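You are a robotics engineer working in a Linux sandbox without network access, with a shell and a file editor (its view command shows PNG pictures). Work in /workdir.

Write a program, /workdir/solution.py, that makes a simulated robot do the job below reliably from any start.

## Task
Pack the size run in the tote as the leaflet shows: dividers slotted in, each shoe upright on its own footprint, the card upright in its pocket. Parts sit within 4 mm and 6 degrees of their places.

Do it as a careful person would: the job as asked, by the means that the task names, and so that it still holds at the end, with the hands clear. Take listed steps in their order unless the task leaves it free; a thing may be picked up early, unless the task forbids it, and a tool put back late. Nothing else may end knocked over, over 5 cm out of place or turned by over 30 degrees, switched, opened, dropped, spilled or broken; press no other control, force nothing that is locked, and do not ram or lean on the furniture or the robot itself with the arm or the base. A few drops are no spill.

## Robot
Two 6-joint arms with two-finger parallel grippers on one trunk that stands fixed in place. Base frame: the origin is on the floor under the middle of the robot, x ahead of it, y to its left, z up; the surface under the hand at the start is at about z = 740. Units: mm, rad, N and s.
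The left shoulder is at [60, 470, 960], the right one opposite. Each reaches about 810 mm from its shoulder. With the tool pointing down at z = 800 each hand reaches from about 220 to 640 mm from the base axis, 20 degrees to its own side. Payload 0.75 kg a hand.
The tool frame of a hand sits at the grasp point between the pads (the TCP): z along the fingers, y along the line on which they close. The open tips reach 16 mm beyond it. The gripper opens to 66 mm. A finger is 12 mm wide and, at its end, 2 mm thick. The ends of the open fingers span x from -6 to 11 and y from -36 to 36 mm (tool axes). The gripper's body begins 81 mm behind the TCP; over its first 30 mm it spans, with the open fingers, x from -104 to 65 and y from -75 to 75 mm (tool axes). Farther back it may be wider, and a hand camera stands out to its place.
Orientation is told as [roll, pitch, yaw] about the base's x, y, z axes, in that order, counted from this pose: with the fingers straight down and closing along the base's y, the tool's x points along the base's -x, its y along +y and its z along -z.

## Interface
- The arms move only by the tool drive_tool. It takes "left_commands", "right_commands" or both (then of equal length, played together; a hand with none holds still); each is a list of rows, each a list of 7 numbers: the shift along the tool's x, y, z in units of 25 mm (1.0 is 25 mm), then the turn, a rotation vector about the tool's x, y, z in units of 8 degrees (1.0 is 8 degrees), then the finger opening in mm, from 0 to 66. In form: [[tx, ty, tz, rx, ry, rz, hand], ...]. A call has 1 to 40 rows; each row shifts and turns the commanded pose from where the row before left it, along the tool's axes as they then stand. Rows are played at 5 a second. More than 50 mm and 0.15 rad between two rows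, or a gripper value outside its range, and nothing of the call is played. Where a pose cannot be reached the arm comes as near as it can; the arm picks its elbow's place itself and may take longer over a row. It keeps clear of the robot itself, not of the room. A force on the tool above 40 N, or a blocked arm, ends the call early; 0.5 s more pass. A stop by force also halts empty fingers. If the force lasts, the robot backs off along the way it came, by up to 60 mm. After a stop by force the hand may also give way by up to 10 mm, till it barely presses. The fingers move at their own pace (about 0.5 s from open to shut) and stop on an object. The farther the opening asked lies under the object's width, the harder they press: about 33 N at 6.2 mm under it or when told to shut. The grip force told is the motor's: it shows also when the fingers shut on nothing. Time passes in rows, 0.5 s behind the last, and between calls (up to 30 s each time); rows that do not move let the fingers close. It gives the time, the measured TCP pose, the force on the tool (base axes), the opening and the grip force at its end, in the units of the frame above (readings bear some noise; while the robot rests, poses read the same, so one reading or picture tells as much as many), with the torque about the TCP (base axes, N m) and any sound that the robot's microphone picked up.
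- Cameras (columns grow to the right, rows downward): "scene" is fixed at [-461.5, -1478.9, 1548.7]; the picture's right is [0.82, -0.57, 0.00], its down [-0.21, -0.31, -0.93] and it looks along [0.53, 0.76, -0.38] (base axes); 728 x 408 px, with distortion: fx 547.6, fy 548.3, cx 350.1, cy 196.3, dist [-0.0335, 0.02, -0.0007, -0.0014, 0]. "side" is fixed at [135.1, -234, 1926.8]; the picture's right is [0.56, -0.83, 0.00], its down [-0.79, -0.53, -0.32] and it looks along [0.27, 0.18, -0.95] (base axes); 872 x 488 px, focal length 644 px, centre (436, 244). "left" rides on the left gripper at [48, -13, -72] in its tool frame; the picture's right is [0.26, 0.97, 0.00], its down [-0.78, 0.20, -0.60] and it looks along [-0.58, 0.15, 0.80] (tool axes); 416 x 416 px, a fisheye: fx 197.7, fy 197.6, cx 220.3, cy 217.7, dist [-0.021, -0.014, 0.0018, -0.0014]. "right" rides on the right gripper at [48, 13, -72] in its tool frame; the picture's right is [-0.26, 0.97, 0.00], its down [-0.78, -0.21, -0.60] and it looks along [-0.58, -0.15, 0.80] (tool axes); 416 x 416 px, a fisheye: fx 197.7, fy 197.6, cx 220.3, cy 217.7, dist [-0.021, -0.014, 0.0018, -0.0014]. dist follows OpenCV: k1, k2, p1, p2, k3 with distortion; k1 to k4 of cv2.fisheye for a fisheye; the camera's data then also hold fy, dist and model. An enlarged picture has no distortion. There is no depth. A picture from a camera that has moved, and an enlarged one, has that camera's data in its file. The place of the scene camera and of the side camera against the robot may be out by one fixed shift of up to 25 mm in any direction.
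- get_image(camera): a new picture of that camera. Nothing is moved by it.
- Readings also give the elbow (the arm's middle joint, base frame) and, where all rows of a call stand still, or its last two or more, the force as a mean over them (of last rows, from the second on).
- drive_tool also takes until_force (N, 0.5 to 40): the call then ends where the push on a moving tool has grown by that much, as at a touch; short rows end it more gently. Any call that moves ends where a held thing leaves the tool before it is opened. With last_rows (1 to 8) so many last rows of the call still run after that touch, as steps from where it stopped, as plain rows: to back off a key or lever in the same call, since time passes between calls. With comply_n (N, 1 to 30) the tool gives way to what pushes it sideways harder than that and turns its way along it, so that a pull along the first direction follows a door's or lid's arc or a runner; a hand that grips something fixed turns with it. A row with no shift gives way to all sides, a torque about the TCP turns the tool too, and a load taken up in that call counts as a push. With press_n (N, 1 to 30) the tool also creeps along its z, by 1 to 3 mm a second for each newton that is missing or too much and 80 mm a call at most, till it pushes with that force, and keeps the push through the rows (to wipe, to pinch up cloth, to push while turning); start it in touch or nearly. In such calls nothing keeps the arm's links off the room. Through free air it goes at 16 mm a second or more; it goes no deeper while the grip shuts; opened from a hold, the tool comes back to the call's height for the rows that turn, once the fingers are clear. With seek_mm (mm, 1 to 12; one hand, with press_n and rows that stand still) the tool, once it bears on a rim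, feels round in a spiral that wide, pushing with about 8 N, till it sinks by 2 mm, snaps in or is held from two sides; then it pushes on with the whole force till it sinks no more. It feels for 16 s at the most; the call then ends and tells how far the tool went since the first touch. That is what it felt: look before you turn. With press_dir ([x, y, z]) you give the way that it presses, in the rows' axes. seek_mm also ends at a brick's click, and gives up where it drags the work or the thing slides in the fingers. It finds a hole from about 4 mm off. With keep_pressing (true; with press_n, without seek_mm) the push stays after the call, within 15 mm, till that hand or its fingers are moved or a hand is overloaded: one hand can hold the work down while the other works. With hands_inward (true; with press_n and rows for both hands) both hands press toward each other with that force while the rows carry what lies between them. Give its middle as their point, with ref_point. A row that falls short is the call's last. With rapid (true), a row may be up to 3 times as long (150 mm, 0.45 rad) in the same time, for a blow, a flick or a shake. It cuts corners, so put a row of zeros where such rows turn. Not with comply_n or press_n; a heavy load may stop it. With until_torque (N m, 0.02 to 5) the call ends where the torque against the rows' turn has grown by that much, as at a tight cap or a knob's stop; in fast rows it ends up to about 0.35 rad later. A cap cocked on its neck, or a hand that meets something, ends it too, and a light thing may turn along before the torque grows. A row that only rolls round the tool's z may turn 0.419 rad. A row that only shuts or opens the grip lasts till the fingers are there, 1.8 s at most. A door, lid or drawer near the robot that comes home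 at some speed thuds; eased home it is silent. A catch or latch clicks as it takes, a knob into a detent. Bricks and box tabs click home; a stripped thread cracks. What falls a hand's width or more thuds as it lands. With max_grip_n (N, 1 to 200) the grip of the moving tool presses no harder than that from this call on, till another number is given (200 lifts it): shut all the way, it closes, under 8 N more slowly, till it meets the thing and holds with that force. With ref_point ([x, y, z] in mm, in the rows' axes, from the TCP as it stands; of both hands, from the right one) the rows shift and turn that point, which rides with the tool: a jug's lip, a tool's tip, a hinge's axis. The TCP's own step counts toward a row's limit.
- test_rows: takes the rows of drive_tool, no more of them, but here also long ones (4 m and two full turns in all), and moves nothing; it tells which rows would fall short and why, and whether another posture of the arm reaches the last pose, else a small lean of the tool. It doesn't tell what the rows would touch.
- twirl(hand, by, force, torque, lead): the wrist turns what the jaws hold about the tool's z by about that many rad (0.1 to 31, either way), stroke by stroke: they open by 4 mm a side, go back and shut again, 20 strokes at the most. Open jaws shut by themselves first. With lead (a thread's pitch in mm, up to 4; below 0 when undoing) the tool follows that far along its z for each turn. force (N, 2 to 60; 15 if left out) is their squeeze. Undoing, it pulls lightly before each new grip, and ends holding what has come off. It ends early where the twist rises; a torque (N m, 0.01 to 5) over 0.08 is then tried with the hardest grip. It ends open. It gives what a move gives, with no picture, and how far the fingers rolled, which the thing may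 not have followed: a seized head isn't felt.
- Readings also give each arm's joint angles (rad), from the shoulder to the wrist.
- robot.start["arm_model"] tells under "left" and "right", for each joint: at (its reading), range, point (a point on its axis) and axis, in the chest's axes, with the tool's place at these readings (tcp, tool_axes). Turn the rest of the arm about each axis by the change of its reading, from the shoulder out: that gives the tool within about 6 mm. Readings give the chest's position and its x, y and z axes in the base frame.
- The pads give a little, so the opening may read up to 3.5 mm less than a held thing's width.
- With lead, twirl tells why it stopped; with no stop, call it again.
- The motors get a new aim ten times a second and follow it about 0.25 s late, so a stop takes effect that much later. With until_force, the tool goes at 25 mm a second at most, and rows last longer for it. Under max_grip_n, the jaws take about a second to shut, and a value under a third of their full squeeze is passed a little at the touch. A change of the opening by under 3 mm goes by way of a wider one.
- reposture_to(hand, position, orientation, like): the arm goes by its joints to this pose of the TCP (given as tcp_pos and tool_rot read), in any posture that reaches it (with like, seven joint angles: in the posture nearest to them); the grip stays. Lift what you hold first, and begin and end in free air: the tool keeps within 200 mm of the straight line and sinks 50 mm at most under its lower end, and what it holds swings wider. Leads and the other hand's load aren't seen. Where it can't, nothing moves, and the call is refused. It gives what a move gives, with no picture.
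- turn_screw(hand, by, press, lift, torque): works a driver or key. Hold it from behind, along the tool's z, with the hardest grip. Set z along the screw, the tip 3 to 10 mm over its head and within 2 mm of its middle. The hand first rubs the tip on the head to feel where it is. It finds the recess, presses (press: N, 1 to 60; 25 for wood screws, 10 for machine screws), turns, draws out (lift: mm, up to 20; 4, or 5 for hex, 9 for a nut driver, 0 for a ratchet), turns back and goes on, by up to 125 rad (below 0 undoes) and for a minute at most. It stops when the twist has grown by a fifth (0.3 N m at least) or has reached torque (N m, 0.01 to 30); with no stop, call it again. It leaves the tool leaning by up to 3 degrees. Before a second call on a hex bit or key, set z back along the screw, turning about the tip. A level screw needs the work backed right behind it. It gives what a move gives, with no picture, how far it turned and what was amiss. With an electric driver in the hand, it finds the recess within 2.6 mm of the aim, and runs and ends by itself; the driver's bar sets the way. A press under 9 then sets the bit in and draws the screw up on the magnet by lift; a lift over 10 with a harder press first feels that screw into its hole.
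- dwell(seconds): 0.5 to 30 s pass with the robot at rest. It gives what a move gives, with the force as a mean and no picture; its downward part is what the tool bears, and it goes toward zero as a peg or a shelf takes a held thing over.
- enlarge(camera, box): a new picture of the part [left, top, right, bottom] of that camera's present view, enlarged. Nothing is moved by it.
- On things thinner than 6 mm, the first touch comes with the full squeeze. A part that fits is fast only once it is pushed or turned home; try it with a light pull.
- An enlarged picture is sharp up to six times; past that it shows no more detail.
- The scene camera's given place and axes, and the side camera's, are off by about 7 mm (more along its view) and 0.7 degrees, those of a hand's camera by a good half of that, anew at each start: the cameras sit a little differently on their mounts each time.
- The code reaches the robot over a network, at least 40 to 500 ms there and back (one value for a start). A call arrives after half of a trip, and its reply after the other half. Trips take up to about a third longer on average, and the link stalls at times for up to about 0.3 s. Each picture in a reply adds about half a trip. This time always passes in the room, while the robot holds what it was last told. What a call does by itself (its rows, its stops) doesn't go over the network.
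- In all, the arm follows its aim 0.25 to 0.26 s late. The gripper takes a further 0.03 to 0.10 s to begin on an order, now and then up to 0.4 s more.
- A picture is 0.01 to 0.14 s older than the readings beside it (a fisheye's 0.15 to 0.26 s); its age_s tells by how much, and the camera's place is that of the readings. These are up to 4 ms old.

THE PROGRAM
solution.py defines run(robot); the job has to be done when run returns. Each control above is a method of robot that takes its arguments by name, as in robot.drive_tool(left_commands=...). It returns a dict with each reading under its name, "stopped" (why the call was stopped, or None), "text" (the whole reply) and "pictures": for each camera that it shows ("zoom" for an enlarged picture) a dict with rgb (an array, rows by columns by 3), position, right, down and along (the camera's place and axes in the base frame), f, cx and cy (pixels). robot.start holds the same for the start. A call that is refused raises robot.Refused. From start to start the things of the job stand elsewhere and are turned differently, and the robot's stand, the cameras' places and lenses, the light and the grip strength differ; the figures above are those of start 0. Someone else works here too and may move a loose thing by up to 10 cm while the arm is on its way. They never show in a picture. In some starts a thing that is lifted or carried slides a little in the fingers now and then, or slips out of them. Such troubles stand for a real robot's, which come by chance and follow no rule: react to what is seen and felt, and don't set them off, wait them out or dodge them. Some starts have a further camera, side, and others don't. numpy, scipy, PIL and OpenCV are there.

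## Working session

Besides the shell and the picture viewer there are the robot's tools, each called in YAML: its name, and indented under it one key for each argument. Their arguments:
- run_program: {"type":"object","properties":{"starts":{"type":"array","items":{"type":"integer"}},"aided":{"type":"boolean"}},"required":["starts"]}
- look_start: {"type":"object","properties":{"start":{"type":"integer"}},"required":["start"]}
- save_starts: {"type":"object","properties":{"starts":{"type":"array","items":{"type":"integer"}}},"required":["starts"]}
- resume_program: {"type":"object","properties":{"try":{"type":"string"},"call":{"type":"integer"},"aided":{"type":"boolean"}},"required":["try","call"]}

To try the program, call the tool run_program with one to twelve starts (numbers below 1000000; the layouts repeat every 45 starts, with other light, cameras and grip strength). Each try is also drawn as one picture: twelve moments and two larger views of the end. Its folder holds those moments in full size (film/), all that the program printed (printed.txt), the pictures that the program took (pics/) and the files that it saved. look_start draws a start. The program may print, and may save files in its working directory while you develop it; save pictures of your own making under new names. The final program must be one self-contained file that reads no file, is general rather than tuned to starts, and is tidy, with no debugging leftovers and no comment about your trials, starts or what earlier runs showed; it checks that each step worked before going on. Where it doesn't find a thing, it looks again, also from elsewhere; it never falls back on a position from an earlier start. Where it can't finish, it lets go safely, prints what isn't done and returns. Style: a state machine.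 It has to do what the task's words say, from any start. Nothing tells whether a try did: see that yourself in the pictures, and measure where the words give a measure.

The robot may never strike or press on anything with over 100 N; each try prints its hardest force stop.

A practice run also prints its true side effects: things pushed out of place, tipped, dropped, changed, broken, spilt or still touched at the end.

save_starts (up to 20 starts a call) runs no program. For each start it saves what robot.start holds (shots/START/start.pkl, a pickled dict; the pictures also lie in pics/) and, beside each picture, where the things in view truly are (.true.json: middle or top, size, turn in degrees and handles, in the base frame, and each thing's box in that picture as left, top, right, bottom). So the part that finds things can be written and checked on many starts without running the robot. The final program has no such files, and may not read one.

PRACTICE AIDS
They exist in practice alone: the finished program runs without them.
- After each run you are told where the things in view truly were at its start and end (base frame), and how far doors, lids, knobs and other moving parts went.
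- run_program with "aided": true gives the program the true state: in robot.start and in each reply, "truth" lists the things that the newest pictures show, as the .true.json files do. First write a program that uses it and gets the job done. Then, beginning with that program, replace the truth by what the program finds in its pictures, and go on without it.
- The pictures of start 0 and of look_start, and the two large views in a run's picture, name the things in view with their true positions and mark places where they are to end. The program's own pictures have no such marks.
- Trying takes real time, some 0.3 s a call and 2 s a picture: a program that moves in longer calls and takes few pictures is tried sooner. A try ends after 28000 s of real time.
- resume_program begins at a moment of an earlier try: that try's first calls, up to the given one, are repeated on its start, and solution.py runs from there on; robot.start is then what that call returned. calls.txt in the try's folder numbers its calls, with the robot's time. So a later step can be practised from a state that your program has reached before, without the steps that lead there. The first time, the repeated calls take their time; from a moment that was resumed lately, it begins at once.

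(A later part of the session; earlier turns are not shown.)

```bash
cd /workdir && cat dev/src/50_arm.py dev/src/60_bench.py
```

```text
# ---------------------------------------------------------------- an arm

UPPER_ARM, UPPER_BEND, FOREARM, WRIST = 305.85, 0.1959, 300.0, 199.8
REACH, SPARE = 603.0, 6.0                   # of the wrist from the shoulder; what plans leave for corrections
JOINT_LIMITS = np.array([(-2.9, -1.7, 0.3, -2.9, 0.25, -2.95), (2.9, 1.15, 2.95, 2.9, 2.1, 2.95)])
OPEN = 66.0
UP = np.array([0.0, 0.0, 1.0])
FINGERTIPS = shift(-3, 0, -12)              # the tool, from the point where the pads meet a thing


def links(joints):
    """The poses of the elbow, the wrist and the tool, from the shoulder."""
    elbow = turn_z(joints[0]) @ turn_y(joints[1] + UPPER_BEND) @ shift(z=UPPER_ARM) @ turn_y(joints[2] - UPPER_BEND)
    wrist = elbow @ shift(z=FOREARM) @ turn_z(joints[3]) @ turn_y(joints[4])
    return elbow, wrist, wrist @ turn_z(joints[5]) @ shift(z=WRIST)


def joints_for(tools):
    """The joint angles that bring the tool nearest to poses from the shoulder, and what reach it lacks."""
    x, y, z = np.moveaxis(tools[..., :3, 3] - WRIST * tools[..., :3, 2], -1, 0)
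    distance = np.sqrt(x * x + y * y + z * z)
    bend = np.arccos((np.clip(distance, 50, REACH) ** 2 - UPPER_ARM ** 2 - FOREARM ** 2) / (2 * UPPER_ARM * FOREARM))
    waist = np.arctan2(y, x)
    upper = np.arccos(z / distance) - np.arctan2(FOREARM * np.sin(bend), UPPER_ARM + FOREARM * np.cos(bend))
    c, s, cf, sf = (f(angle)[..., None] for angle in (waist, upper + bend) for f in (np.cos, np.sin))
    x, y, z = np.moveaxis(tools[..., :3, :3], -2, 0)
    x, y = c * x + s * y, c * y - s * x
    x, z = cf * x - sf * z, sf * x + cf * z
    joints = [waist, upper - UPPER_BEND, bend + UPPER_BEND, np.arctan2(y[..., 2], x[..., 2]),
              np.arccos(np.clip(z[..., 2], -1, 1)), np.arctan2(z[..., 1], -z[..., 0])]
    return np.stack(joints, -1), distance - REACH


def aim_for(joints, senses):
    """The command at which the soft joints, turning in these senses, come to rest at these angles."""
    lever = np.hypot(*links(joints)[1][:2, 3]) / 1000
    sag, friction = np.array([(0, 2.2 * lever, 0.55, 0, 0, 0), (0.06, 1.7 * lever, 0.48, 0.2, 0.2, 0.13)]) * DEG
    return joints - sag + senses * friction


def steps_between(path):
    """The shift and turn, in the tool's axes, from each set of joint angles to the next."""
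    poses = [links(joints)[2] for joints in path]
    return np.array([to_vector(inverse(a) @ b) for a, b in zip(poses, poses[1:])])


def camera_pose(picture):
    axes = np.array([picture["right"], picture["down"], picture["along"]]).T
    return frame(Rotation.from_matrix(axes).as_matrix(), picture["position"])


class Arm:
    """One arm with its camera. Its joints and poses are the true ones, as far as it is calibrated."""

    # How far the shoulder, the joints' zeros and the camera's mount may be from where they are told.
    DOUBT = np.r_[spread((60, 60, 20), (1, 1, 10)), np.full(6, 3 * DEG), spread(6, 0.7)]

    def __init__(self, robot, side, pair, floor):
        self.robot, self.side, self.sign = robot, side, 1 if side == "left" else -1
        self.pair = pair
        self.told_shoulder = shift(60, 470 * self.sign, 960)
        self.rough_shoulder = floor @ self.told_shoulder
        self.errors, self.sightings = np.zeros(18), []
        self.note(robot.start)
        self.aim, self.senses, self.opening = self.readings, np.ones(6), OPEN
        self.bias, self.at_rest = np.zeros(6), True
        picture = robot.start["pictures"][side]
        self.told_mount = inverse(self.told_shoulder @ links(self.readings)[2]) @ camera_pose(picture)
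        self.lens = View(picture, np.eye(4), 1)
        self.balances = []
        self.load = self.hold = None

    # where it is

    def note(self, reply):
        turned = [self.sign * -1, 1, 1, self.sign * -1, 1, self.sign * -1]
        self.readings = np.array(reply[self.side + "_joint angles"])[[0, 1, 3, 4, 5, 6]] * turned
        self.gap, self.force = reply[self.side + "_finger_gap"], np.array(reply[self.side + "_ft_force"])

    @property
    def shoulder(self):
        return self.rough_shoulder @ from_vector(self.errors[:6])

    @property
    def joints(self):
        return self.readings + self.errors[6:12]

    @property
    def mount(self):
        return self.told_mount @ from_vector(self.errors[12:])

    @property
    def tool(self):
        return self.shoulder @ links(self.joints)[2]

    def nearest(self, tool):
        return joints_for(inverse(self.shoulder) @ tool)[0]

    def allows(self, joints):
        readings = joints - self.errors[6:12]
        return ((readings > JOINT_LIMITS[0]) & (readings < JOINT_LIMITS[1])).all(-1)

    def strain(self, tools):
        """What it costs to work at these poses: a stretched arm is unsteady."""
        joints, lack = joints_for(inverse(self.shoulder) @ tools)
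        return np.where((lack < -SPARE) & self.allows(joints), (np.maximum(lack + 50, 0) / 38) ** 2, np.inf)

    def reaches(self, tools):
        return self.strain(tools) < np.inf

    def limbs(self, joints=None, gap=None):
        """The arm as bodies, the two fingers first."""
        joints, gap = self.joints if joints is None else joints, self.gap if gap is None else gap
        shoulder = self.shoulder
        elbow, _, tool = (shoulder @ pose for pose in links(joints))
        return [Body(FINGER, tool @ shift(y=gap / 2)), Body(OTHER_FINGER, tool @ shift(y=-gap / 2)),
                Body(PALM, tool), Body(FOREARM_MESH, elbow),
                Body(UPPER_ARM_MESH, shoulder @ turn_z(joints[0]) @ turn_y(joints[1]))]

    def carried(self, joints=None):
        """What the hand holds, as a list of bodies."""
        tool = self.shoulder @ links(self.joints if joints is None else joints)[2]
        return [Body(self.load.mesh, tool @ self.hold)] if self.load else []

    def calibrate(self):
        """Fits the errors to the sightings of the tote; returns by how many sigmas each is missed."""
        def misses(errors):
            shoulder, mount = self.rough_shoulder @ from_vector(errors[:6]), self.told_mount @ from_vector(errors[12:])
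            return np.concatenate([
                weight @ to_vector(inverse(camera) @ shoulder @ links(readings + errors[6:12])[2] @ mount)
                for readings, camera, weight in self.sightings] + [errors / self.DOUBT])

        result = least_squares(misses, self.errors, x_scale=self.DOUBT, max_nfev=4)
        self.errors = result.x
        return np.linalg.norm(result.fun[:-18].reshape(-1, 6), axis=1)

    # moving

    def take_command(self):
        """Commands the pose that was read at the start, so that the aim is known from here on."""
        position, orientation, like = (list(self.robot.start[f"{self.side}_{name}"])
                                       for name in ("tcp_pos", "tool_rot", "joint angles"))
        with contextlib.suppress(self.robot.Refused):
            self.note(self.robot.reposture_to(hand=self.side, position=position, orientation=orientation, like=like))

    def follow(self, path, opening=None, pace=40, rest=0):
        """Goes through these joint angles, by pace mm a row at most."""
        self.opening = self.opening if opening is None else opening
        aims, readings = [self.aim], self.readings
        for goal in path:
            change = (goal - self.errors[6:12] - readings) * self.senses
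            readings = np.where((change < -0.1 * DEG) | (change > 0), goal - self.errors[6:12], readings)
            self.senses = np.where(change < -0.1 * DEG, -self.senses, self.senses)
            aim = aim_for(readings, self.senses) + self.bias
            steps = steps_between(np.linspace(aims[-1], aim, 9)).reshape(-1, 2, 3)
            count = int(8 * (np.linalg.norm(steps, axis=2) / (pace, pace / 330)).max()) + 1
            aims += list(np.linspace(aims[-1], aim, count + 1)[1:])
        aims += aims[-1:] * rest
        for first in range(0, len(aims) - 1, 40):
            batch = aims[first:first + 41]
            rows = [row + [float(self.opening)] for row in (steps_between(batch) / spread(25, 8)).tolist()]
            reply = self.robot.drive_tool(**{self.side + "_commands": rows})
            for arm in self.pair:
                arm.note(reply)
            self.at_rest = False
            self.aim = self.readings if reply["stopped"] or "the commanded pose" in reply["text"] else batch[-1]
            if reply["stopped"]:
                raise Trouble(f"the {self.side} arm was stopped: {reply['stopped']}")
        self.bias = (self.bias + self.aim - aim_for(self.readings, self.senses)) / 2

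    def slide(self, *tools, **options):
        """Goes from pose to pose in straight lines."""
        path = []
        for start, end in zip((self.tool,) + tools, tools):
            step = to_vector(inverse(start) @ end)
            count = int(np.linalg.norm(step / spread(12, 6))) + 1
            path += [self.nearest(start @ from_vector(step * part / count)) for part in range(1, count + 1)]
        return self.follow(path, **options)

    def grip(self, opening):
        self.follow([], min(opening, OPEN), rest=2)
        self.bias = np.zeros(6)

    def feels(self, part):
        """Whether the gap between the shut fingers suits the part."""
        return abs(self.gap - part.width) < 2 + 0.1 * part.width

    @property
    def foot(self):
        """The ends of the load's underside, or else the fingertips, in the tool's axes."""
        if self.load:
            return apply(self.hold, [(self.load.half, 0, 0), (-self.load.half, 0, 0)])
        return apply(inverse(FINGERTIPS), [(0, 25, 0), (0, -25, 0)])

    def stray(self, tool):
        """How far the foot is aside from where this pose would put it."""
        return np.linalg.norm((apply(self.tool, self.foot) - apply(tool, self.foot))[:, :2], axis=1).max()

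    def eased(self, tool):
        """The pose, leaned a little about the foot so that the big, sticky joints need not go sideways."""
        pivot = apply(tool, self.foot).mean(0)
        wrist, wanted = (apply(pose, (0, 0, -WRIST)) for pose in (self.tool, tool))
        turn = np.clip(np.cross(UP, wrist - wanted) / (wanted[2] - pivot[2]), -DEG, DEG)
        return from_vector(np.r_[pivot, turn]) @ shift(*-pivot) @ tool

    def above(self, tool):
        return self.tool[2, 3] - tool[2, 3]

    def ease_to(self, tool, height):
        self.slide(self.eased(shift(z=height) @ tool))

    def settle(self, tool, tolerance):
        """Brings the foot within the tolerance over or under where this pose would put it."""
        height = self.above(tool)
        for _ in range(5):
            if self.stray(tool) < tolerance:
                return
            self.ease_to(tool, height)
            LOG('    settle', round(self.stray(tool), 1), round(self.above(tool), 1), self.force)

    def lower(self, tool, step, tolerance=np.inf):
        """Goes down to the pose in steps, within the tolerance of its line; backs off from what it meets."""
        rebuffs = 0
        for _ in range(40):
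            if self.above(tool) < 1.2:
                return
            self.settle(tool, tolerance)
            above = max(self.above(tool), 1)
            height = above - above / np.ceil(above / step)
            self.ease_to(tool, height)
            lag = self.above(tool) - height
            LOG('    lower', round(height), 'stray', round(self.stray(tool), 1), 'lag', round(lag, 1), self.force, self.gap)
            if lag > 1.5 and self.force[2] > max(7, 15 - 2 * lag):
                if self.above(tool) < 3:
                    return
                rebuffs, self.bias = rebuffs + 1, np.zeros(6)
                self.ease_to(tool, self.above(tool) + 5)
                if rebuffs == 3:
                    break
                self.settle(tool, 1.0)
        raise Trouble(f"the {self.side} hand meets something on its way down")

    def rise(self, height):
        """Goes straight up till the hand and its load are at least this high."""
        for _ in range(3):
            lack = height - min(body.points[:, 2].min() for body in self.limbs()[:3] + self.carried())
            if lack > 0:
                self.slide(shift(z=lack + 5) @ self.tool, pace=20)

    # looking

    def look(self, points=None):
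        """A view from the hand's camera, enlarged to these points if that gains anything."""
        if not all(arm.at_rest for arm in self.pair):
            reply = self.robot.dwell(seconds=0.5)
            for arm in self.pair:
                arm.note(reply)
                arm.at_rest = True
        pose = self.tool @ self.mount
        region = None
        if points is not None:
            pixels = self.lens.pixels(apply(inverse(pose), points))
            middle, half = (pixels.min(0) + pixels.max(0)) / 2, np.ptp(pixels, axis=0).max() / 2 + 6
            if np.linalg.norm(np.abs(middle - self.lens.centre) + half) < 0.95 * self.lens.f:
                region = np.r_[middle - half, middle + half].round().tolist()
        if region:
            picture = self.robot.enlarge(camera=self.side, box=region)["pictures"]["zoom"]
        else:
            picture = self.robot.get_image(camera=self.side)["pictures"][self.side]
        return View(picture, pose, np.median(self.balances, 0) if self.balances else grey_balance(picture["rgb"]))


# ---------------------------------------------------------------- the bench: room to move, and looking

DOWN = np.diag([-1.0, 1.0, -1.0, 1.0])      # the tool, pointing down and closing along y
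CRUISE = 88.0                               # over all that stands on the table
LEAFLET = box(245, 480, -280, 170, 0, 280, ANY)
BACK_WALL = box(430, 600, -1000, 1000, 0, 900, ANY)
TRUNK = box(-300, 125, -1250, 310, -220, -120, ANY)     # from the left shoulder
SIGHT = unit(np.array([0.0, -0.3, 1.0]))    # the middle of what the fingers leave free of a picture
ATTITUDES = np.array([turn_z(yaw * DEG) @ turn_y(pitch * DEG) @ turn_x(roll * DEG) @ DOWN
                      for yaw in range(0, 360, 15) for pitch in (-40, -25, -10, 5, 20) for roll in (-25, 0, 25)])


class Relief:
    """The height of the bodies over each spot of the table, widened by a margin."""

    PITCH, CORNER = 2.0, np.array([-700.0, -1000.0])

    def __init__(self, bodies, margin):
        self.heights = np.zeros((1000, 650), np.float32)
        triangles = np.vstack([body.points[body.mesh.faces] for body in bodies])
        triangles = triangles[np.argsort(triangles[:, :, 2].max(1))]
        for corners, top in zip(self.cells(triangles), triangles[:, :, 2].max(1)):
            cv2.fillConvexPoly(self.heights, corners, float(top))
        width = 2 * round(margin / self.PITCH) + 1
        self.heights = cv2.dilate(self.heights, cv2.getStructuringElement(cv2.MORPH_ELLIPSE, (width, width)))

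    def cells(self, points):
        return np.rint((points[..., :2] - self.CORNER) / self.PITCH).astype(np.int32)

    def under(self, points):
        cells = np.clip(self.cells(points), 0, (649, 999))
        return self.heights[cells[..., 1], cells[..., 0]]

    def clearance(self, points):
        return (points[..., 2] - self.under(points)).min(-1)


class Bench:
    """The arms and the things, in the frame of the tote as it was first seen; the table is at z = 0."""

    def __init__(self, robot):
        self.robot = robot
        self.arms = []
        self.arms += [Arm(robot, side, self.arms, shift(-470, 0, -TABLE)) for side in ("left", "right")]
        self.tote = Body(TOTE, np.eye(4))
        self.things, self.tote_lost = [self.tote], False

    def other(self, arm):
        return self.arms[arm is self.arms[0]]

    def standing(self, *but):
        """The things whose place is known and that no hand holds."""
        but = but + tuple(arm.load for arm in self.arms)
        return [thing for thing in self.things if thing.pose is not None and thing not in but]

    def in_tote(self, pose):
        return (np.abs((inverse(self.tote.pose) @ pose)[:2, 3]) < (HALF_LENGTH + 8, HALF_WIDTH)).all()

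    def surroundings(self):
        return [Body(LEAFLET, np.eye(4)), Body(BACK_WALL, np.eye(4)), Body(TRUNK, self.arms[0].shoulder)]

    def airspace(self, arm, drops):
        """A test of whether the arm and its load are clear of everything at given joint angles.

        The other arm counts where it is when it has gone down by each of the drops.
        """
        relief, other = Relief(self.standing() + self.surroundings(), 10), self.other(arm)
        points = cloud(other.limbs() + other.carried(), 15)
        neighbour = cKDTree(np.vstack([points - UP * drop for drop in drops]))

        def free(joints):
            points = cloud(arm.limbs(joints, OPEN)[:4] + arm.carried(joints), 15)
            return (arm.allows(joints) and points[:, 2].min() > CRUISE - 6 and relief.clearance(points) > 5
                    and neighbour.query(points, distance_upper_bound=22)[0].min() > 22)
        return free

    def route(self, arm, goal, free):
        """Joint angles that lead through free air to the goal, or None."""
        def leg(a, b):
            return all(free(joints) for joints in np.linspace(a, b, int(np.abs(b - a).sum() / 0.12) + 3)[1:-1])

        start = arm.joints
        if leg(start, goal):
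            return [goal]
        for rise, fold in itertools.product((0.12, 0.3, 0.55), (0, 0.3, 0.6)):
            tuck = np.array([0, -rise - 0.6 * fold, fold, 0, rise - 0.4 * fold, 0])
            for via in ([(start + goal) / 2 + tuck], [start + tuck, goal + tuck]):
                path = [start] + via + [goal]
                if all(map(free, via)) and all(map(leg, path, path[1:])):
                    return path[1:]
        return None

    def travel(self, arm, goals, opening=None, drops=(0,)):
        """Takes the arm to the first of these joint angles to which the way is free."""
        free, tries = self.airspace(arm, drops), 0
        for goal in goals:
            if tries < 8 and free(goal):
                path, tries = self.route(arm, goal, free), tries + 1
                if path:
                    return arm.follow(path, opening, pace=30 if arm.load else 47)
        raise Trouble(f"the {arm.side} arm finds no free way")

    def park(self, arm):
        """Draws the arm back, out of the other arm's way."""
        if arm.sign * (arm.shoulder[1, 3] - arm.tool[1, 3]) > 130:
            self.travel(arm, [np.array([waist * arm.sign, -0.2, 1.9, 0, 1.4, arm.joints[5] * 0.7])
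                              for waist in (-0.1, 0.3, 0.7)])

    def viewpoints(self, arm, target, distances):
        """Joint angles from which the arm's camera sees the target, and the directions to the camera."""
        tools = np.repeat(ATTITUDES, len(distances), 0)
        cameras = tools @ arm.mount
        directions = -cameras[:, :3, :3] @ SIGHT
        tools[:, :3, 3] = target + directions * np.tile(distances, len(ATTITUDES))[:, None] - cameras[:, :3, 3]
        good = arm.reaches(tools) & (tools[:, 2, 3] > CRUISE + 25)
        return arm.nearest(tools[good]), directions[good]

    def face(self, arm, target, direction, distances):
        """Moves the arm so that it looks at the target, as nearly from this direction as it can."""
        joints, directions = self.viewpoints(arm, target, distances)
        cost = np.linalg.norm(directions - unit(direction), axis=1) + 0.04 * np.abs(joints - arm.joints).sum(1)
        self.travel(arm, joints[np.argsort(cost)], OPEN, (0, 45, 90) if self.other(arm).load else (0,))

    def look(self, arm, points=None):
        view = arm.look(points)
        view.covers = arm.limbs()[:2] + self.other(arm).limbs()
        return view

    def anchor(self, view, others):
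        """Corrects the view's pose by what it shows of the tote."""
        fit = Fit([view], [self.tote], others, spread(1.5, 0.25), (4, 2, 1.2), view.pose)
        LOG('    anchor', round(fit.quality, 2), fit.matched, fit.vector / spread(1, 1))
        if fit.quality > 0.3 and fit.matched > 40:
            view.pose = inverse(fit.motion) @ view.pose
            view.covers = moved(view.covers, inverse(fit.motion) @ view.covers[0].pose)

    def follow_tote(self, views, others):
        """Brings the tote's pose up to date; returns False if the views show that it is gone."""
        fit = refine(views, [self.tote], others, spread((3, 3, 0.01), (0.001, 0.001, 1)))
        LOG('    tote', round(fit.quality, 2), fit.matched, fit.vector / spread(1, 1))
        if fit.quality > 0.55 and fit.matched > 150 and np.linalg.norm(fit.vector / spread(1.5, 0.4)) > 1:
            self.move_tote(fit.pose)
        return fit.quality > 0.25 or fit.expected < 250

    def move_tote(self, pose):
        move([thing for thing in self.standing() if self.in_tote(thing.pose)], pose)

    def look_with_both(self, arm, points):
        """A view from this arm, and one of the points from the other arm, both anchored on the tote."""
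        views = [self.look(arm), self.look(self.other(arm), points)]
        others = self.standing() + arm.carried()
        if not self.follow_tote(views, others):
            self.tote_lost = True
            raise Trouble("the tote is not where it was")
        for view in views:
            self.anchor(view, others)
        return views

    def seek_tote(self, view, width, turns):
        """The Fit of the tote with all that is in it, within width and these turns of where it is expected."""
        group = [thing for thing in self.standing() if self.in_tote(thing.pose)]
        poses = [self.tote.pose @ turn_z(turn * DEG) for turn in turns]
        fits = [Fit([view], moved(group, pose), [], spread(20, 5), (14, 9, 5, 3, 2, 1.5))
                for pose in search([view], group, [], poses, width, 2, 2 * width // 16 + 1)]
        fit = max(fits, key=lambda fit: fit.quality)
        LOG('sight', round(fit.quality, 2), fit.matched, to_vector(fit.pose) / spread(1, 1), view=view, bodies=[Body(TOTE, fit.pose)])
        return fit if fit.quality > 0.5 and fit.matched > 100 else None

    def views_round_tote(self, arm):
        """Takes the arm from place to place over the tote, and yields a view from each."""
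        for x, y in ((0, 0), (-60, 100), (-60, -100), (60, 0)):
            self.face(arm, apply(self.tote.pose, (x, y, 0)), np.array([-0.4, 0.4 * arm.sign, 1]), [430])
            yield self.look(arm)

    def regain_tote(self, arm):
        for view in self.views_round_tote(arm):
            fit = self.seek_tote(view, 128, range(-24, 25, 8))
            if fit:
                self.move_tote(level(fit.pose))
                self.tote_lost = False
                return
        raise Trouble("the tote is not to be found")

    # calibration

    def learn(self, arm, view, width, turns):
        """Learns about the arm from where its view shows the tote; returns whether it does."""
        fit = self.seek_tote(view, width, turns)
        if fit is None:
            return False
        if not arm.sightings:
            arm.rough_shoulder = inverse(level(fit.pose)) @ arm.rough_shoulder
        view.pose = inverse(fit.pose) @ view.pose
        fit = Fit([view], [self.tote], [], spread(20, 5), (1.5,), view.pose)
        doubt = np.linalg.inv(fit.information + fit.prior) + np.diag(spread(0.4, 0.08) ** 2)
        weight = np.linalg.cholesky(np.linalg.inv(doubt)).T
        arm.sightings.append((arm.readings, inverse(fit.motion) @ view.pose, weight))
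        arm.balances.append(view.floor_balance(self.tote))
        misses = arm.calibrate()
        LOG('  misses', arm.side, misses.max().round(1), arm.errors / np.r_[spread(1, 1), [DEG] * 6, spread(1, 1)])
        if misses.max() > 9:
            raise Trouble("the sightings of the tote do not agree")
        return True

    def calibrate(self, arm):
        """Looks at the tote in very different postures and fits the arm's errors to what it sees."""
        self.park(self.other(arm))
        arm.sightings = []
        if not any(self.learn(arm, view, 240, range(-24, 25, 8)) for view in self.views_round_tote(arm)):
            raise Trouble("the tote is not to be found")
        joints, directions = self.viewpoints(arm, np.array([-20, 20 * arm.sign, 0]), [250, 350, 450])
        joints = joints[directions[:, 2] > 0.62]
        for _ in range(16):
            seen = np.array([sighting[0] for sighting in arm.sightings] + [arm.readings])
            novelty = np.linalg.norm((joints[:, None] - seen) * (3, 2, 2, 1.5, 1.5, 0.7), axis=2).min(1)
            self.travel(arm, joints[np.argsort(-novelty)])
            self.learn(arm, self.look(arm), *((64, (-6, 0, 6)) if len(arm.sightings) < 4 else (0, (0,))))
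            if len(arm.sightings) == 10:
                return
        raise Trouble(f"the {arm.side} camera does not see the tote well enough")

    def confirm(self, arm):
        """Makes sure that the tote still stands where this arm has seen it."""
        self.park(self.other(arm))
        if not any(self.learn(arm, view, 0, (0,)) for view in self.views_round_tote(arm)):
            raise Trouble("the tote is not where it was")
```

```bash
cd /workdir && cat dev/src/70_plan.py dev/src/80_job.py; cat dev/log.py
```

```text
# ---------------------------------------------------------------- planning

BACK_OFF = shift(z=-55)                     # of a hand from a board that the other one holds
LEG_COST = 2.5                              # of one more regrasp, against the costs of awkward grasps


def grasp_table(spots, pitches, rolls, flips):
    """Poses of the tool in a part's frame and their costs, cheapest first; each choice comes with its cost."""
    table = sorted((sum(cost for _, cost in choice), [value for value, _ in choice])
                   for choice in itertools.product(spots, pitches, rolls, flips))[:700]
    poses = [shift(*spot) @ turn_y(-pitch * DEG) @ turn_x(roll * DEG) @ DOWN @ turn_z(flip * DEG) @ FINGERTIPS
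             for _, (spot, pitch, roll, flip) in table]
    return np.array(poses), np.array([cost for cost, _ in table])


@functools.lru_cache(maxsize=None)
def hand_cloud(gap):
    fingers = [Body(FINGER, shift(y=gap / 2)), Body(OTHER_FINGER, shift(y=-gap / 2))]
    tips = cloud(fingers, 3)
    return np.vstack([tips[tips[:, 2] > -25], cloud(fingers + [Body(PALM, np.eye(4))], 25)])


class Part(Body):
    """A thing to be packed. Its place is given in the tote; width is what the fingers close on."""

    def __init__(self, name, mesh, material, place, width):
        super().__init__(mesh)
        self.name, self.material, self.place, self.width = name, material, place, width
        self.half = mesh.points[:, 0].max()
        self.stand = None
        self.packed, self.troubles = False, 0


class Board(Part):
    """A divider or the card; it fits either way round."""

    turns = (np.eye(4), turn_z(np.pi))

    def __init__(self, name, mesh, material, place, depth):
        super().__init__(name, mesh, material, place, np.ptp(mesh.points[:, 1]))
        offsets = [x for x in (0, 14, 26, 45, 70, 100) if x < self.half and (x or mesh is not LONG_DIVIDER)]
        self.grasps, self.costs = grasp_table(
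            [((x, 0, BOARD_HEIGHT - depth), (x / 60) ** 2) for x in {*offsets, *(-x for x in offsets)}],
            [(pitch, (pitch / 40) ** 2) for pitch in range(-60, 61, 10)], [(0, 0)], [(0, 0), (180, 0)])

    def opening(self, in_tote):
        return 24.0


class Shoe(Part):
    turns = (np.eye(4),)

    def __init__(self, index):
        colour, scale = index // 2, SHOE_SCALES[index // 2]
        name = f"{('left', 'right')[index % 2]} {('pink', 'yellow', 'green', 'red')[colour]} shoe"
        super().__init__(name, SHOES[index], colour, cell(index) @ shift(-0.6), 48 * scale)
        self.grasps, self.costs = grasp_table(
            [((x * scale, 0, top * scale - depth), cost)
             for x, top, depth, cost in ((-20, 62, 13, 0), (-20, 62, 9, 0.6), (-33, 58, 9, 1.8))],
            [(pitch, (pitch / (30 if pitch > 0 else 18)) ** 2) for pitch in range(-20, 56, 5)],
            [(roll, (roll / 7) ** 2) for roll in range(-12, 13, 4)], [(0, 0), (180, 0.45)])

    def opening(self, in_tote):
        return self.width + 8 if in_tote else OPEN


class Leg:
    """One arm takes a part by a grasp and brings it to a goal; with a taker, to the other hand."""

    def __init__(self, arm, grasp, goal, taker=None):
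        self.arm, self.grasp, self.goal, self.taker = arm, grasp, goal, taker


class Planner:
    """Finds the cheapest way for a part from where it is to its place, among these obstacles."""

    def __init__(self, bench, part, obstacles):
        self.bench, self.part, self.obstacles = bench, part, obstacles
        self.relief = Relief(obstacles + bench.surroundings(), 0)
        self.goals = [bench.tote.pose @ part.place @ turn for turn in part.turns]

    def reachable(self, poses):
        """Per arm, pose and grasp: whether the arm can hold the part there and lift it."""
        tools = np.array(poses)[:, None] @ self.part.grasps
        lifted = tools + shift(z=CRUISE + 4) - np.eye(4)
        return np.array([arm.reaches(tools) & arm.reaches(lifted) for arm in self.bench.arms])

    def roomy(self, pose):
        """Per grasp: whether there is room for the hand with the part at this pose."""
        inside = self.bench.in_tote(pose)
        points = hand_cloud(self.part.width if inside else self.part.opening(False) + 4)
        tools = pose @ self.part.grasps
        return self.relief.clearance(points @ tools[:, :3, :3].transpose(0, 2, 1) + tools[:, None, :3, 3]) > 0

    def free_spots(self):
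        """Poses on the table and in empty cells at which a shoe can be put down for a regrasp."""
        tote, relief = self.bench.tote.pose, Relief(self.obstacles, 14)
        table = [tote @ shift(x, y * side) @ turn_z(yaw * DEG) for x in range(-135, 130, 35)
                 for y in (215, 235, 260, 310, 370) for side in (1, -1) for yaw in range(0, 360, 30)]
        table = [pose for pose in table if not relief.under(apply(pose, self.part.mesh.points)).any()]
        cells = [tote @ cell(index) for index in range(8)]
        return table + [pose for pose in cells if self.relief.under(apply(pose, SHOES[0].points)).max() < 2 * FLOOR]

    def by_relays(self, spots, ends=None):
        """The cost and the legs of the best way via these spots; ends are other goals, each with its cost."""
        ends = [(goal, 0.0) for goal in self.goals] if ends is None else ends
        poses = [self.part.pose] + spots + [pose for pose, _ in ends]
        usable, checked = self.reachable(poses), set()
        while True:
            remaining = np.r_[np.full(1 + len(spots), np.inf), [cost for _, cost in ends]]
            for _ in range(3):
                onward = np.where(usable, remaining[:, None], np.inf)
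                onward[:, 0] = np.inf
                total = np.where(usable, (onward.min(1) + self.part.costs + LEG_COST)[:, None], np.inf)
                remaining[:1 + len(spots)] = total.min((0, 2))[:1 + len(spots)]
            if remaining[0] == np.inf:
                return np.inf, []
            stops, legs = [0], []
            while stops[-1] <= len(spots):
                arm, grasp = divmod(total[:, stops[-1]].argmin(), len(self.part.costs))
                stops.append(onward[arm, :, grasp].argmin())
                legs.append(Leg(self.bench.arms[arm], self.part.grasps[grasp], poses[stops[-1]]))
            if checked.issuperset(stops):
                return remaining[0], legs
            for stop in set(stops) - checked:
                usable[:, stop] &= self.roomy(poses[stop])
            checked.update(stops)

    def by_hand_over(self, limit):
        """The cost and the leg of the best way through the air from hand to hand, if it is under the limit."""
        part, arms = self.part, self.bench.arms
        poses = [part.pose] + self.goals
        usable = self.reachable(poses) & np.array([self.roomy(pose) for pose in poses])
        ways = sorted((part.costs[first] + part.costs[second] + 1.5 * LEG_COST, giver, first, second, goal)
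                      for giver, first in np.argwhere(usable[:, 0])
                      for goal, second in np.argwhere(usable[1 - giver, 1:]))
        hand = hand_cloud(part.opening(False))
        tree = cKDTree(hand)
        for cost, giver, first, second, goal in itertools.takewhile(lambda way: way[0] < limit, ways):
            between = inverse(part.grasps[first]) @ part.grasps[second]
            if tree.query(apply(between, hand), distance_upper_bound=20)[0].min() > 20:
                taker = Leg(arms[1 - giver], part.grasps[second], self.goals[goal])
                meeting = self.meeting(arms[giver], part.grasps[first], taker)
                if meeting is not None:
                    return cost, [Leg(arms[giver], part.grasps[first], meeting, taker)]
        return np.inf, []

    def meeting(self, giver, grasp, taker):
        """A pose in the air at which both hands can hold the part, or None."""
        middle = sum(arm.shoulder[:3, 3] for arm in self.bench.arms) / 2
        relief = Relief(self.obstacles + self.bench.surroundings(), 14)
        found = []
        for x, y, z, yaw in itertools.product((300, 380), (0, -70, 70), (130, 190), range(0, 360, 30)):
            pose = shift(middle[0] + x, middle[1] + y, z) @ turn_z(yaw * DEG)
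            holds = [(giver, pose @ grasp), (taker.arm, pose @ taker.grasp)]
            if all(arm.reaches(np.array([tool, tool @ BACK_OFF])).all() for arm, tool in holds):
                joints = np.array([arm.nearest(tool) for arm, tool in holds])
                found.append((((joints - (0, 0, 1.5, 0, 1.2, 0)) ** 2 @ (1, 1, 1, 1, 1, 0.3)).sum(), pose, joints))
        for _, pose, joints in sorted(found, key=lambda entry: entry[0])[:12]:
            one, two = (cloud(arm.limbs(angles)[2:4], 15) for arm, angles in zip((giver, taker.arm), joints))
            if cKDTree(one).query(two)[0].min() > 24 and relief.clearance(np.vstack([one, two])) > 20:
                return pose
        return None

    def best(self):
        cost, legs = self.by_relays([])
        if isinstance(self.part, Board):
            return min((cost, legs), self.by_hand_over(cost), key=lambda way: way[0])
        return (cost, legs) if cost < 2 * LEG_COST else self.by_relays(self.free_spots())


# ---------------------------------------------------------------- the job

class Job:
    """The state machine. Each state is a method that returns the next one."""

    def __init__(self, robot):
        self.bench = Bench(robot)
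        self.rack, self.card_stand = Body(RACK), Body(CARD_STAND)
        self.dividers = [Board(f"{name} long divider", LONG_DIVIDER, BROWN, shift(0, side * CELL_WIDTH, FLOOR), 18)
                         for name, side in (("right", -1), ("middle", 0), ("left", 1))]
        self.dividers.append(Board("cross divider", CROSS_DIVIDER, WHITE, shift(z=FLOOR) @ turn_z(-90 * DEG), 16))
        self.shoes = [Shoe(index) for index in range(8)]
        self.card = Board("card", SIZE_CARD, CARD, shift(-HALF_LENGTH - 1.8, 0, POCKET_FLOOR) @ turn_z(-90 * DEG), 10)
        self.parts = self.dividers + self.shoes + [self.card]
        self.bench.things += [self.rack, self.card_stand] + self.parts
        self.part = self.leg = None

    def run(self):
        state = self.calibrate
        while state:
            LOG('==', state.__name__, self.part and self.part.name)
            state = state()

    # helpers

    def group(self, part):
        """The part, and its stand with all else that is on it."""
        if part.stand is None:
            return [part]
        return [part, part.stand] + [other for other in self.parts if other.stand is part.stand and other is not part]

    def settle_group(self, group, pose):
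        for body, copy in zip(group, moved(group, pose)):
            body.pose = copy.pose

    def nearer_arm(self, pose):
        return min(self.bench.arms, key=lambda arm: np.linalg.norm(arm.shoulder[:3, 3] - pose[:3, 3]))

    def refit(self, part, view):
        group = self.group(part)
        others = self.bench.standing(*group)
        fit = refine([view], group, others, ON_TABLE, shift(*part.pose[:3, 3]))
        LOG('  refit', part.name, round(fit.quality, 2), fit.matched, fit.vector / spread(1, 1), view=view, bodies=moved(group, fit.pose), others=others)
        if fit.quality < 0.4:
            raise Trouble(f"the {part.name} is not where it was")
        self.settle_group(group, fit.pose)
        return fit

    def view_from_above(self, part):
        arm = self.nearer_arm(part.pose)
        self.bench.park(self.bench.other(arm))
        self.bench.face(arm, part.points.mean(0), UP, [230, 280])
        return self.bench.look(arm, part.points)

    def measure_load(self, arm, sigma):
        bench, part = self.bench, arm.load
        held = arm.carried()
        others = bench.standing()
        around = np.vstack([held[0].points * (1, 1, 0) + (x, y, 0) for x, y in ((-40, -40), (40, 40), (-40, 40), (40, -40))] + [held[0].points])
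        views = [bench.look(arm), bench.look(bench.other(arm), around)]
        for view in views:
            bench.anchor(view, others + held)
        fit = refine(views, held, others, sigma, frame(held[0].pose[:3, :3], (arm.tool @ inverse(FINGERTIPS))[:3, 3]))
        LOG('  load', part.name, round(fit.quality, 2), fit.matched, fit.vector / spread(1, 1), fit.sigma / spread(1, 1), TRUE(self, part, fit.pose), views=views, bodies=[Body(part.mesh, fit.pose), bench.tote], others=others)
        if fit.quality < 0.4:
            raise Trouble(f"the {part.name} is not in the hand")
        arm.hold = inverse(arm.tool) @ fit.pose

    # states

    def calibrate(self):
        for arm in self.bench.arms:
            arm.take_command()
        for arm in self.bench.arms:
            self.bench.calibrate(arm)
        return self.survey

    def survey(self):
        bench, views = self.bench, []
        for arm in bench.arms[::-1]:
            for x, y in ((-70, 290), (70, 290), (70, 490), (-70, 490)):
                bench.face(arm, np.array([x, y * arm.sign, 0]), np.array([-0.15, 0, 1]), [340])
                views.append(bench.look(arm))
        LOG('survey', views=views)
        for stand, parts in ((self.rack, self.dividers), (self.card_stand, [self.card])):
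            group = [Body(stand.mesh, np.eye(4))]
            group += [Body(part.mesh, shift(0, RACK_PITCH * (index - (len(parts) - 1) / 2), STAND_FLOOR))
                      for index, part in enumerate(parts)]
            fit = find(views, group, bench.standing(), BROWN, [np.eye(4)])
            for body, copy in zip([stand] + parts, moved(group, fit.pose)):
                body.pose, body.stand = copy.pose, stand
        for shoe in self.shoes:
            shoe.pose = find(views, [Body(shoe.mesh, np.eye(4))], bench.standing(), shoe.material, [np.eye(4)]).pose
        return self.tell_feet

    def tell_feet(self):
        for pair in zip(self.shoes[::2], self.shoes[1::2]):
            votes = []
            for shoe, twin in (pair, pair[::-1]):
                view = self.view_from_above(shoe)
                self.refit(shoe, view)
                own, mirrored = (Fit([view], [Body(mesh, shoe.pose)], self.bench.standing(shoe), ON_TABLE, (1.5, 1))
                                 for mesh in (shoe.mesh, twin.mesh))
                votes.append(own.closeness - mirrored.closeness)
            LOG('feet', np.array(votes))
            if sum(votes) < 0:
                pair[0].pose, pair[1].pose = pair[1].pose, pair[0].pose
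        return self.choose

    def choose(self):
        SAVE(self)
        self.part = next((part for part in self.parts if not part.packed), None)
        return self.plan if self.part else None

    def plan(self):
        cost, legs = Planner(self.bench, self.part, self.bench.standing(self.part)).best()
        LOG('plan', round(cost, 2), *[DESCRIBE(leg) for leg in legs])
        if not legs:
            raise Trouble(f"no way to bring the {self.part.name} to its place")
        self.leg = legs[0]
        return self.pick

    def pick(self):
        bench, part, arm = self.bench, self.part, self.leg.arm
        bench.park(bench.other(arm))
        opening = part.opening(bench.in_tote(part.pose))
        tool = part.pose @ self.leg.grasp
        lift = CRUISE + 4 - apply(tool, hand_cloud(OPEN))[:, 2].min()
        bench.travel(arm, [arm.nearest(shift(z=lift + more) @ tool) for more in (35, 0, 70)], OPEN)
        self.refit(part, bench.look(arm))
        tool = part.pose @ self.leg.grasp
        arm.slide(shift(z=lift) @ tool, opening=opening)
        if arm.lower(tool, 10) > 4:
            raise Trouble(f"the fingers met something over the {part.name}")
        arm.settle(tool, 1.2)
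        arm.grip(0)
        LOG('  gap', arm.gap, part.width)
        arm.load, arm.hold, part.stand = part, inverse(arm.tool) @ part.pose, None
        arm.rise(CRUISE)
        LOG('  gap', arm.gap)
        return self.hand_over if self.leg.taker else self.carry

    def hand_over(self):
        bench, part, giver, leg = self.bench, self.part, self.leg.arm, self.leg.taker
        bench.travel(giver, [giver.nearest(self.leg.goal @ inverse(giver.hold))])
        bench.face(leg.arm, giver.carried()[0].points.mean(0), np.array([-1, 0.3 * leg.arm.sign, 0.8]), [280, 340])
        self.measure_load(giver, spread((3, 2, 3), (2, 4, 1.5)))
        tool = giver.tool @ giver.hold @ leg.grasp
        bench.travel(leg.arm, [leg.arm.nearest(tool @ BACK_OFF)], part.opening(False))
        leg.arm.slide(tool @ shift(z=-25))
        leg.arm.slide(tool)
        leg.arm.settle(tool, 1.0)
        leg.arm.grip(0)
        LOG('  gap', leg.arm.gap, giver.gap)
        leg.arm.load, leg.arm.hold = part, inverse(leg.arm.tool) @ giver.tool @ giver.hold
        giver.load = None
        giver.grip(part.opening(False))
        giver.slide(giver.tool @ BACK_OFF)
        bench.park(giver)
        self.leg = leg
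        return self.carry

    def carry(self):
        bench, part, arm, goal = self.bench, self.part, self.leg.arm, self.leg.goal
        watcher = bench.other(arm)
        tool = shift(z=CRUISE + 4 - goal[2, 3]) @ goal @ inverse(arm.hold)
        bench.travel(arm, [arm.nearest(shift(z=more) @ tool) for more in (12, 30, 60)])
        arm.slide(tool)
        if part is self.card or part.mesh is CROSS_DIVIDER:
            direction = np.array([-1, 0.4 * watcher.sign, 1])
        else:
            direction = np.array([-0.1, watcher.sign, 0.9])
        bench.face(watcher, arm.carried()[0].points.mean(0) - 30 * UP, direction, [280, 340, 420])
        self.measure_load(arm, spread((3, 2, 3), (3, 4, 2)))
        return self.pocket if part is self.card else self.slot if isinstance(part, Board) else self.set_down

    def slot(self):
        arm, part, goal = self.leg.arm, self.part, self.leg.goal

        def tool(along, height, slope=0.0):
            corner = shift(part.half)
            return goal @ shift(along, 0, height - FLOOR) @ corner @ turn_y(slope) @ inverse(corner) @ inverse(arm.hold)

        slope = 2 * DEG
        arm.slide(tool(-2, RIM + 12, slope))
        arm.lower(tool(-3, RIM + 5, slope))
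        self.measure_load(arm, spread(1.5, 0.7))
        arm.settle(tool(-3, RIM + 5, slope), 1.5)
        arm.lower(tool(-3, RIM - 5, slope), 6)
        arm.slide(arm.eased(tool(0.5, RIM - 5, slope)))
        arm.slide(arm.eased(tool(0.5, RIM - 6)))
        LOG('  level', arm.force, TRUE(self, part, arm.tool @ arm.hold))
        arm.lower(tool(0, RIM - 18), 6)
        arm.lower(tool(0, FLOOR), 10)
        return self.release

    def pocket(self):
        arm, goal = self.leg.arm, self.leg.goal
        inward = self.bench.tote.pose[:3, 0]

        def tool(gap, height):
            return shift(*(UP * (height - POCKET_FLOOR) - inward * gap)) @ goal @ inverse(arm.hold)

        arm.slide(tool(5, RIM + 8))
        self.measure_load(arm, spread(1.5, 0.7))
        arm.lower(tool(4, POCKET_TOP + 4))
        arm.settle(tool(0, POCKET_TOP + 4), 0.7)
        arm.lower(tool(-1, POCKET_TOP - 6))
        arm.lower(tool(0, POCKET_FLOOR + 1))
        return self.release

    def set_down(self):
        arm = self.leg.arm
        tool = self.leg.goal @ inverse(arm.hold)
        arm.lower(shift(z=5) @ tool, 10)
        arm.settle(tool, 1.0)
        arm.lower(tool)
        return self.release

    def release(self):
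        arm, part = self.leg.arm, self.part
        part.pose, arm.load = arm.tool @ arm.hold, None
        arm.grip(part.width + 8)
        arm.rise(CRUISE + 30)
        arm.grip(OPEN)
        return self.check

    def check(self):
        bench, part, arm = self.bench, self.part, self.leg.arm
        part.pose = self.leg.goal
        views = [bench.look(arm), bench.look(bench.other(arm), np.vstack([part.points - 40, part.points + 40]))]
        for view in views:
            bench.anchor(view, bench.standing())
        fit = refine(views, [part], bench.standing(), spread(3, 2) if isinstance(part, Shoe) else spread((1, 1, 3), (0.3, 1, 0.3)))
        LOG('  check', part.name, round(fit.quality, 2), fit.matched, fit.vector / spread(1, 1), fit.sigma / spread(1, 1), TRUE(self, part, fit.pose), views=views, bodies=[Body(part.mesh, fit.pose)], others=bench.standing(part))
        part.pose = fit.pose
        part.packed = np.linalg.norm((bench.tote.pose @ part.place - self.leg.goal)[:3, 3]) < 5
        if fit.quality < 0.4 or np.abs(fit.vector / spread(6, 5)).max() > 1:
            raise Trouble("bad")
        return self.choose


def run(robot):
    Job(robot).run()


# ---- development logging (not part of the final program)
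import pickle, time, os, sys, traceback
np.set_printoptions(precision=2, suppress=True, linewidth=220)
_T0=time.time(); _N=[0]; _ST={'t':0,'calls':0,'truth':None}
_VI=View.__init__
def _vi(self,picture,pose,gains):
    _VI(self,picture,pose,gains); self.picture=picture; self.truth=_ST['truth']
View.__init__=_vi
def _meshname(m):
    for k,v in globals().items():
        if v is m: return k
    for i,v in enumerate(globals().get('SHOES',[])):
        if v is m: return f'SHOES[{i}]'
def _pk(bs): return [(_meshname(b.mesh),np.array(b.pose)) for b in bs]
def LOG(*a,view=None,views=(),bodies=(),others=()):
    tag=''
    views=[view] if view is not None else list(views)
    if views:
        os.makedirs('v',exist_ok=True); tag=f'[v{_N[0]}]'
        pickle.dump(dict(text=' '.join(map(str,a)),views=[dict(picture=v.picture,pose=v.pose,gains=v.gains,covers=_pk(v.covers),truth=v.truth) for v in views],bodies=_pk(bodies),others=_pk(others)),open(f'v/{_N[0]}.pkl','wb')); _N[0]+=1
    with open('log.txt','a') as f: print(f"{_ST['calls']} {_ST['t']:.0f}s",*a,tag,file=f)
class _Spy:
    def __init__(s,r): s.r=r; s.start=r.start; s.Refused=r.Refused; _ST['truth']=r.start.get('truth')
    def __getattr__(s,n):
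        def f(**k):
            t=time.time(); r=getattr(s.r,n)(**k); _ST['calls']+=1; _ST['t']=r.get('t',_ST['t']); _ST['truth']=r.get('truth'); _ST['sim']=_ST.get('sim',0)+time.time()-t
            if r.get('truth'):
                with open('truth.pkl','ab') as g: pickle.dump((_ST['calls'],_ST['t'],n,r['truth']),g)
            extra=[l for l in r['text'].split('\n') if l and not l.startswith(('t:','left_','right_','chest','left joints','right joints','stops so far'))]
            if n not in('get_image','enlarge') and extra: LOG('   !',' | '.join(extra)[:260])
            return r
        return f
_run=run
def run(robot):
    try: _run(_Spy(robot))
    finally: LOG('END real',round(time.time()-_T0),'sim',round(_ST.get('sim',0)),'cpu',round(time.process_time()))
def DESCRIBE(leg):
    g=leg.grasp@inverse(FINGERTIPS); z=g[:3,2]
    return f"[{leg.arm.side} at {g[:3,3].round()} pitch {np.arctan2(z[0],-z[2])/DEG:.0f} roll {np.arcsin(z[1])/DEG:.0f} flip {int(g[1,1]<0)} -> {leg.goal[:3,3].round()} {heading(leg.goal)/DEG:.0f} {DESCRIBE(leg.taker) if leg.taker else ''}]"
def TRUE(job,part,pose):
    T=_ST['truth']
    if not T: return ''
    for t in T:
        if 'tote' in t['name']: _ST['o']=np.array([t['centre'][0]+3.5,t['centre'][1],740])
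    if 'o' not in _ST: return ''
    P=part.mesh.points; c=apply(pose,[0,0,P[:,2].max()/2 if isinstance(part,Board) else 37.5*P[:,2].max()/76.3])
    C=[t for t in T if t['name'].endswith(part.name.split()[-1])]
    if not C: return 'true?'
    t=min(C,key=lambda t:np.linalg.norm(t['centre']-_ST['o']-c))
    return f"est {c.round(1)} {heading(pose)/DEG:.1f} {lean(pose)/DEG:.1f} true {t['centre']-_ST['o']} {t['yaw']+90*('shoe' in t['name'])} {t['tilt']}"
class _P(pickle.Pickler):
    def persistent_id(s,o):
        if isinstance(o,_Spy): return 'robot'
        if isinstance(o,Mesh): return _meshname(o)
        if isinstance(o,type) and o.__name__ in globals() and globals()[o.__name__] is o and o.__module__==Job.__module__: return o.__name__
def SAVE(job):
    os.makedirs('s',exist_ok=True)
    with open(f"s/{_ST['calls']}.pkl",'wb') as f: _P(f).dump((job,_ST.get('o')))
def run(robot):
    spy=_Spy(robot)
    try:
        if robot.start.get('t',1)>0:
            name,call=open('/workdir/dev/resume.txt').read().split()
            class U(pickle.Unpickler):
                def persistent_load(s,i): return spy if i=='robot' else eval(i)
            job,o=U(open(f'/workdir/runs/{name}/s/{call}.pkl','rb')).load(); _ST['calls']=int(call)
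            if o is not None: _ST['o']=o
            Job.calibrate=lambda s:s.choose
            job.run()
        else: _run(spy)
    except Exception: LOG(traceback.format_exc()); print(traceback.format_exc()[-500:])
    finally: LOG('END real',round(time.time()-_T0),'sim',round(_ST.get('sim',0)),'cpu',round(time.process_time()))
```

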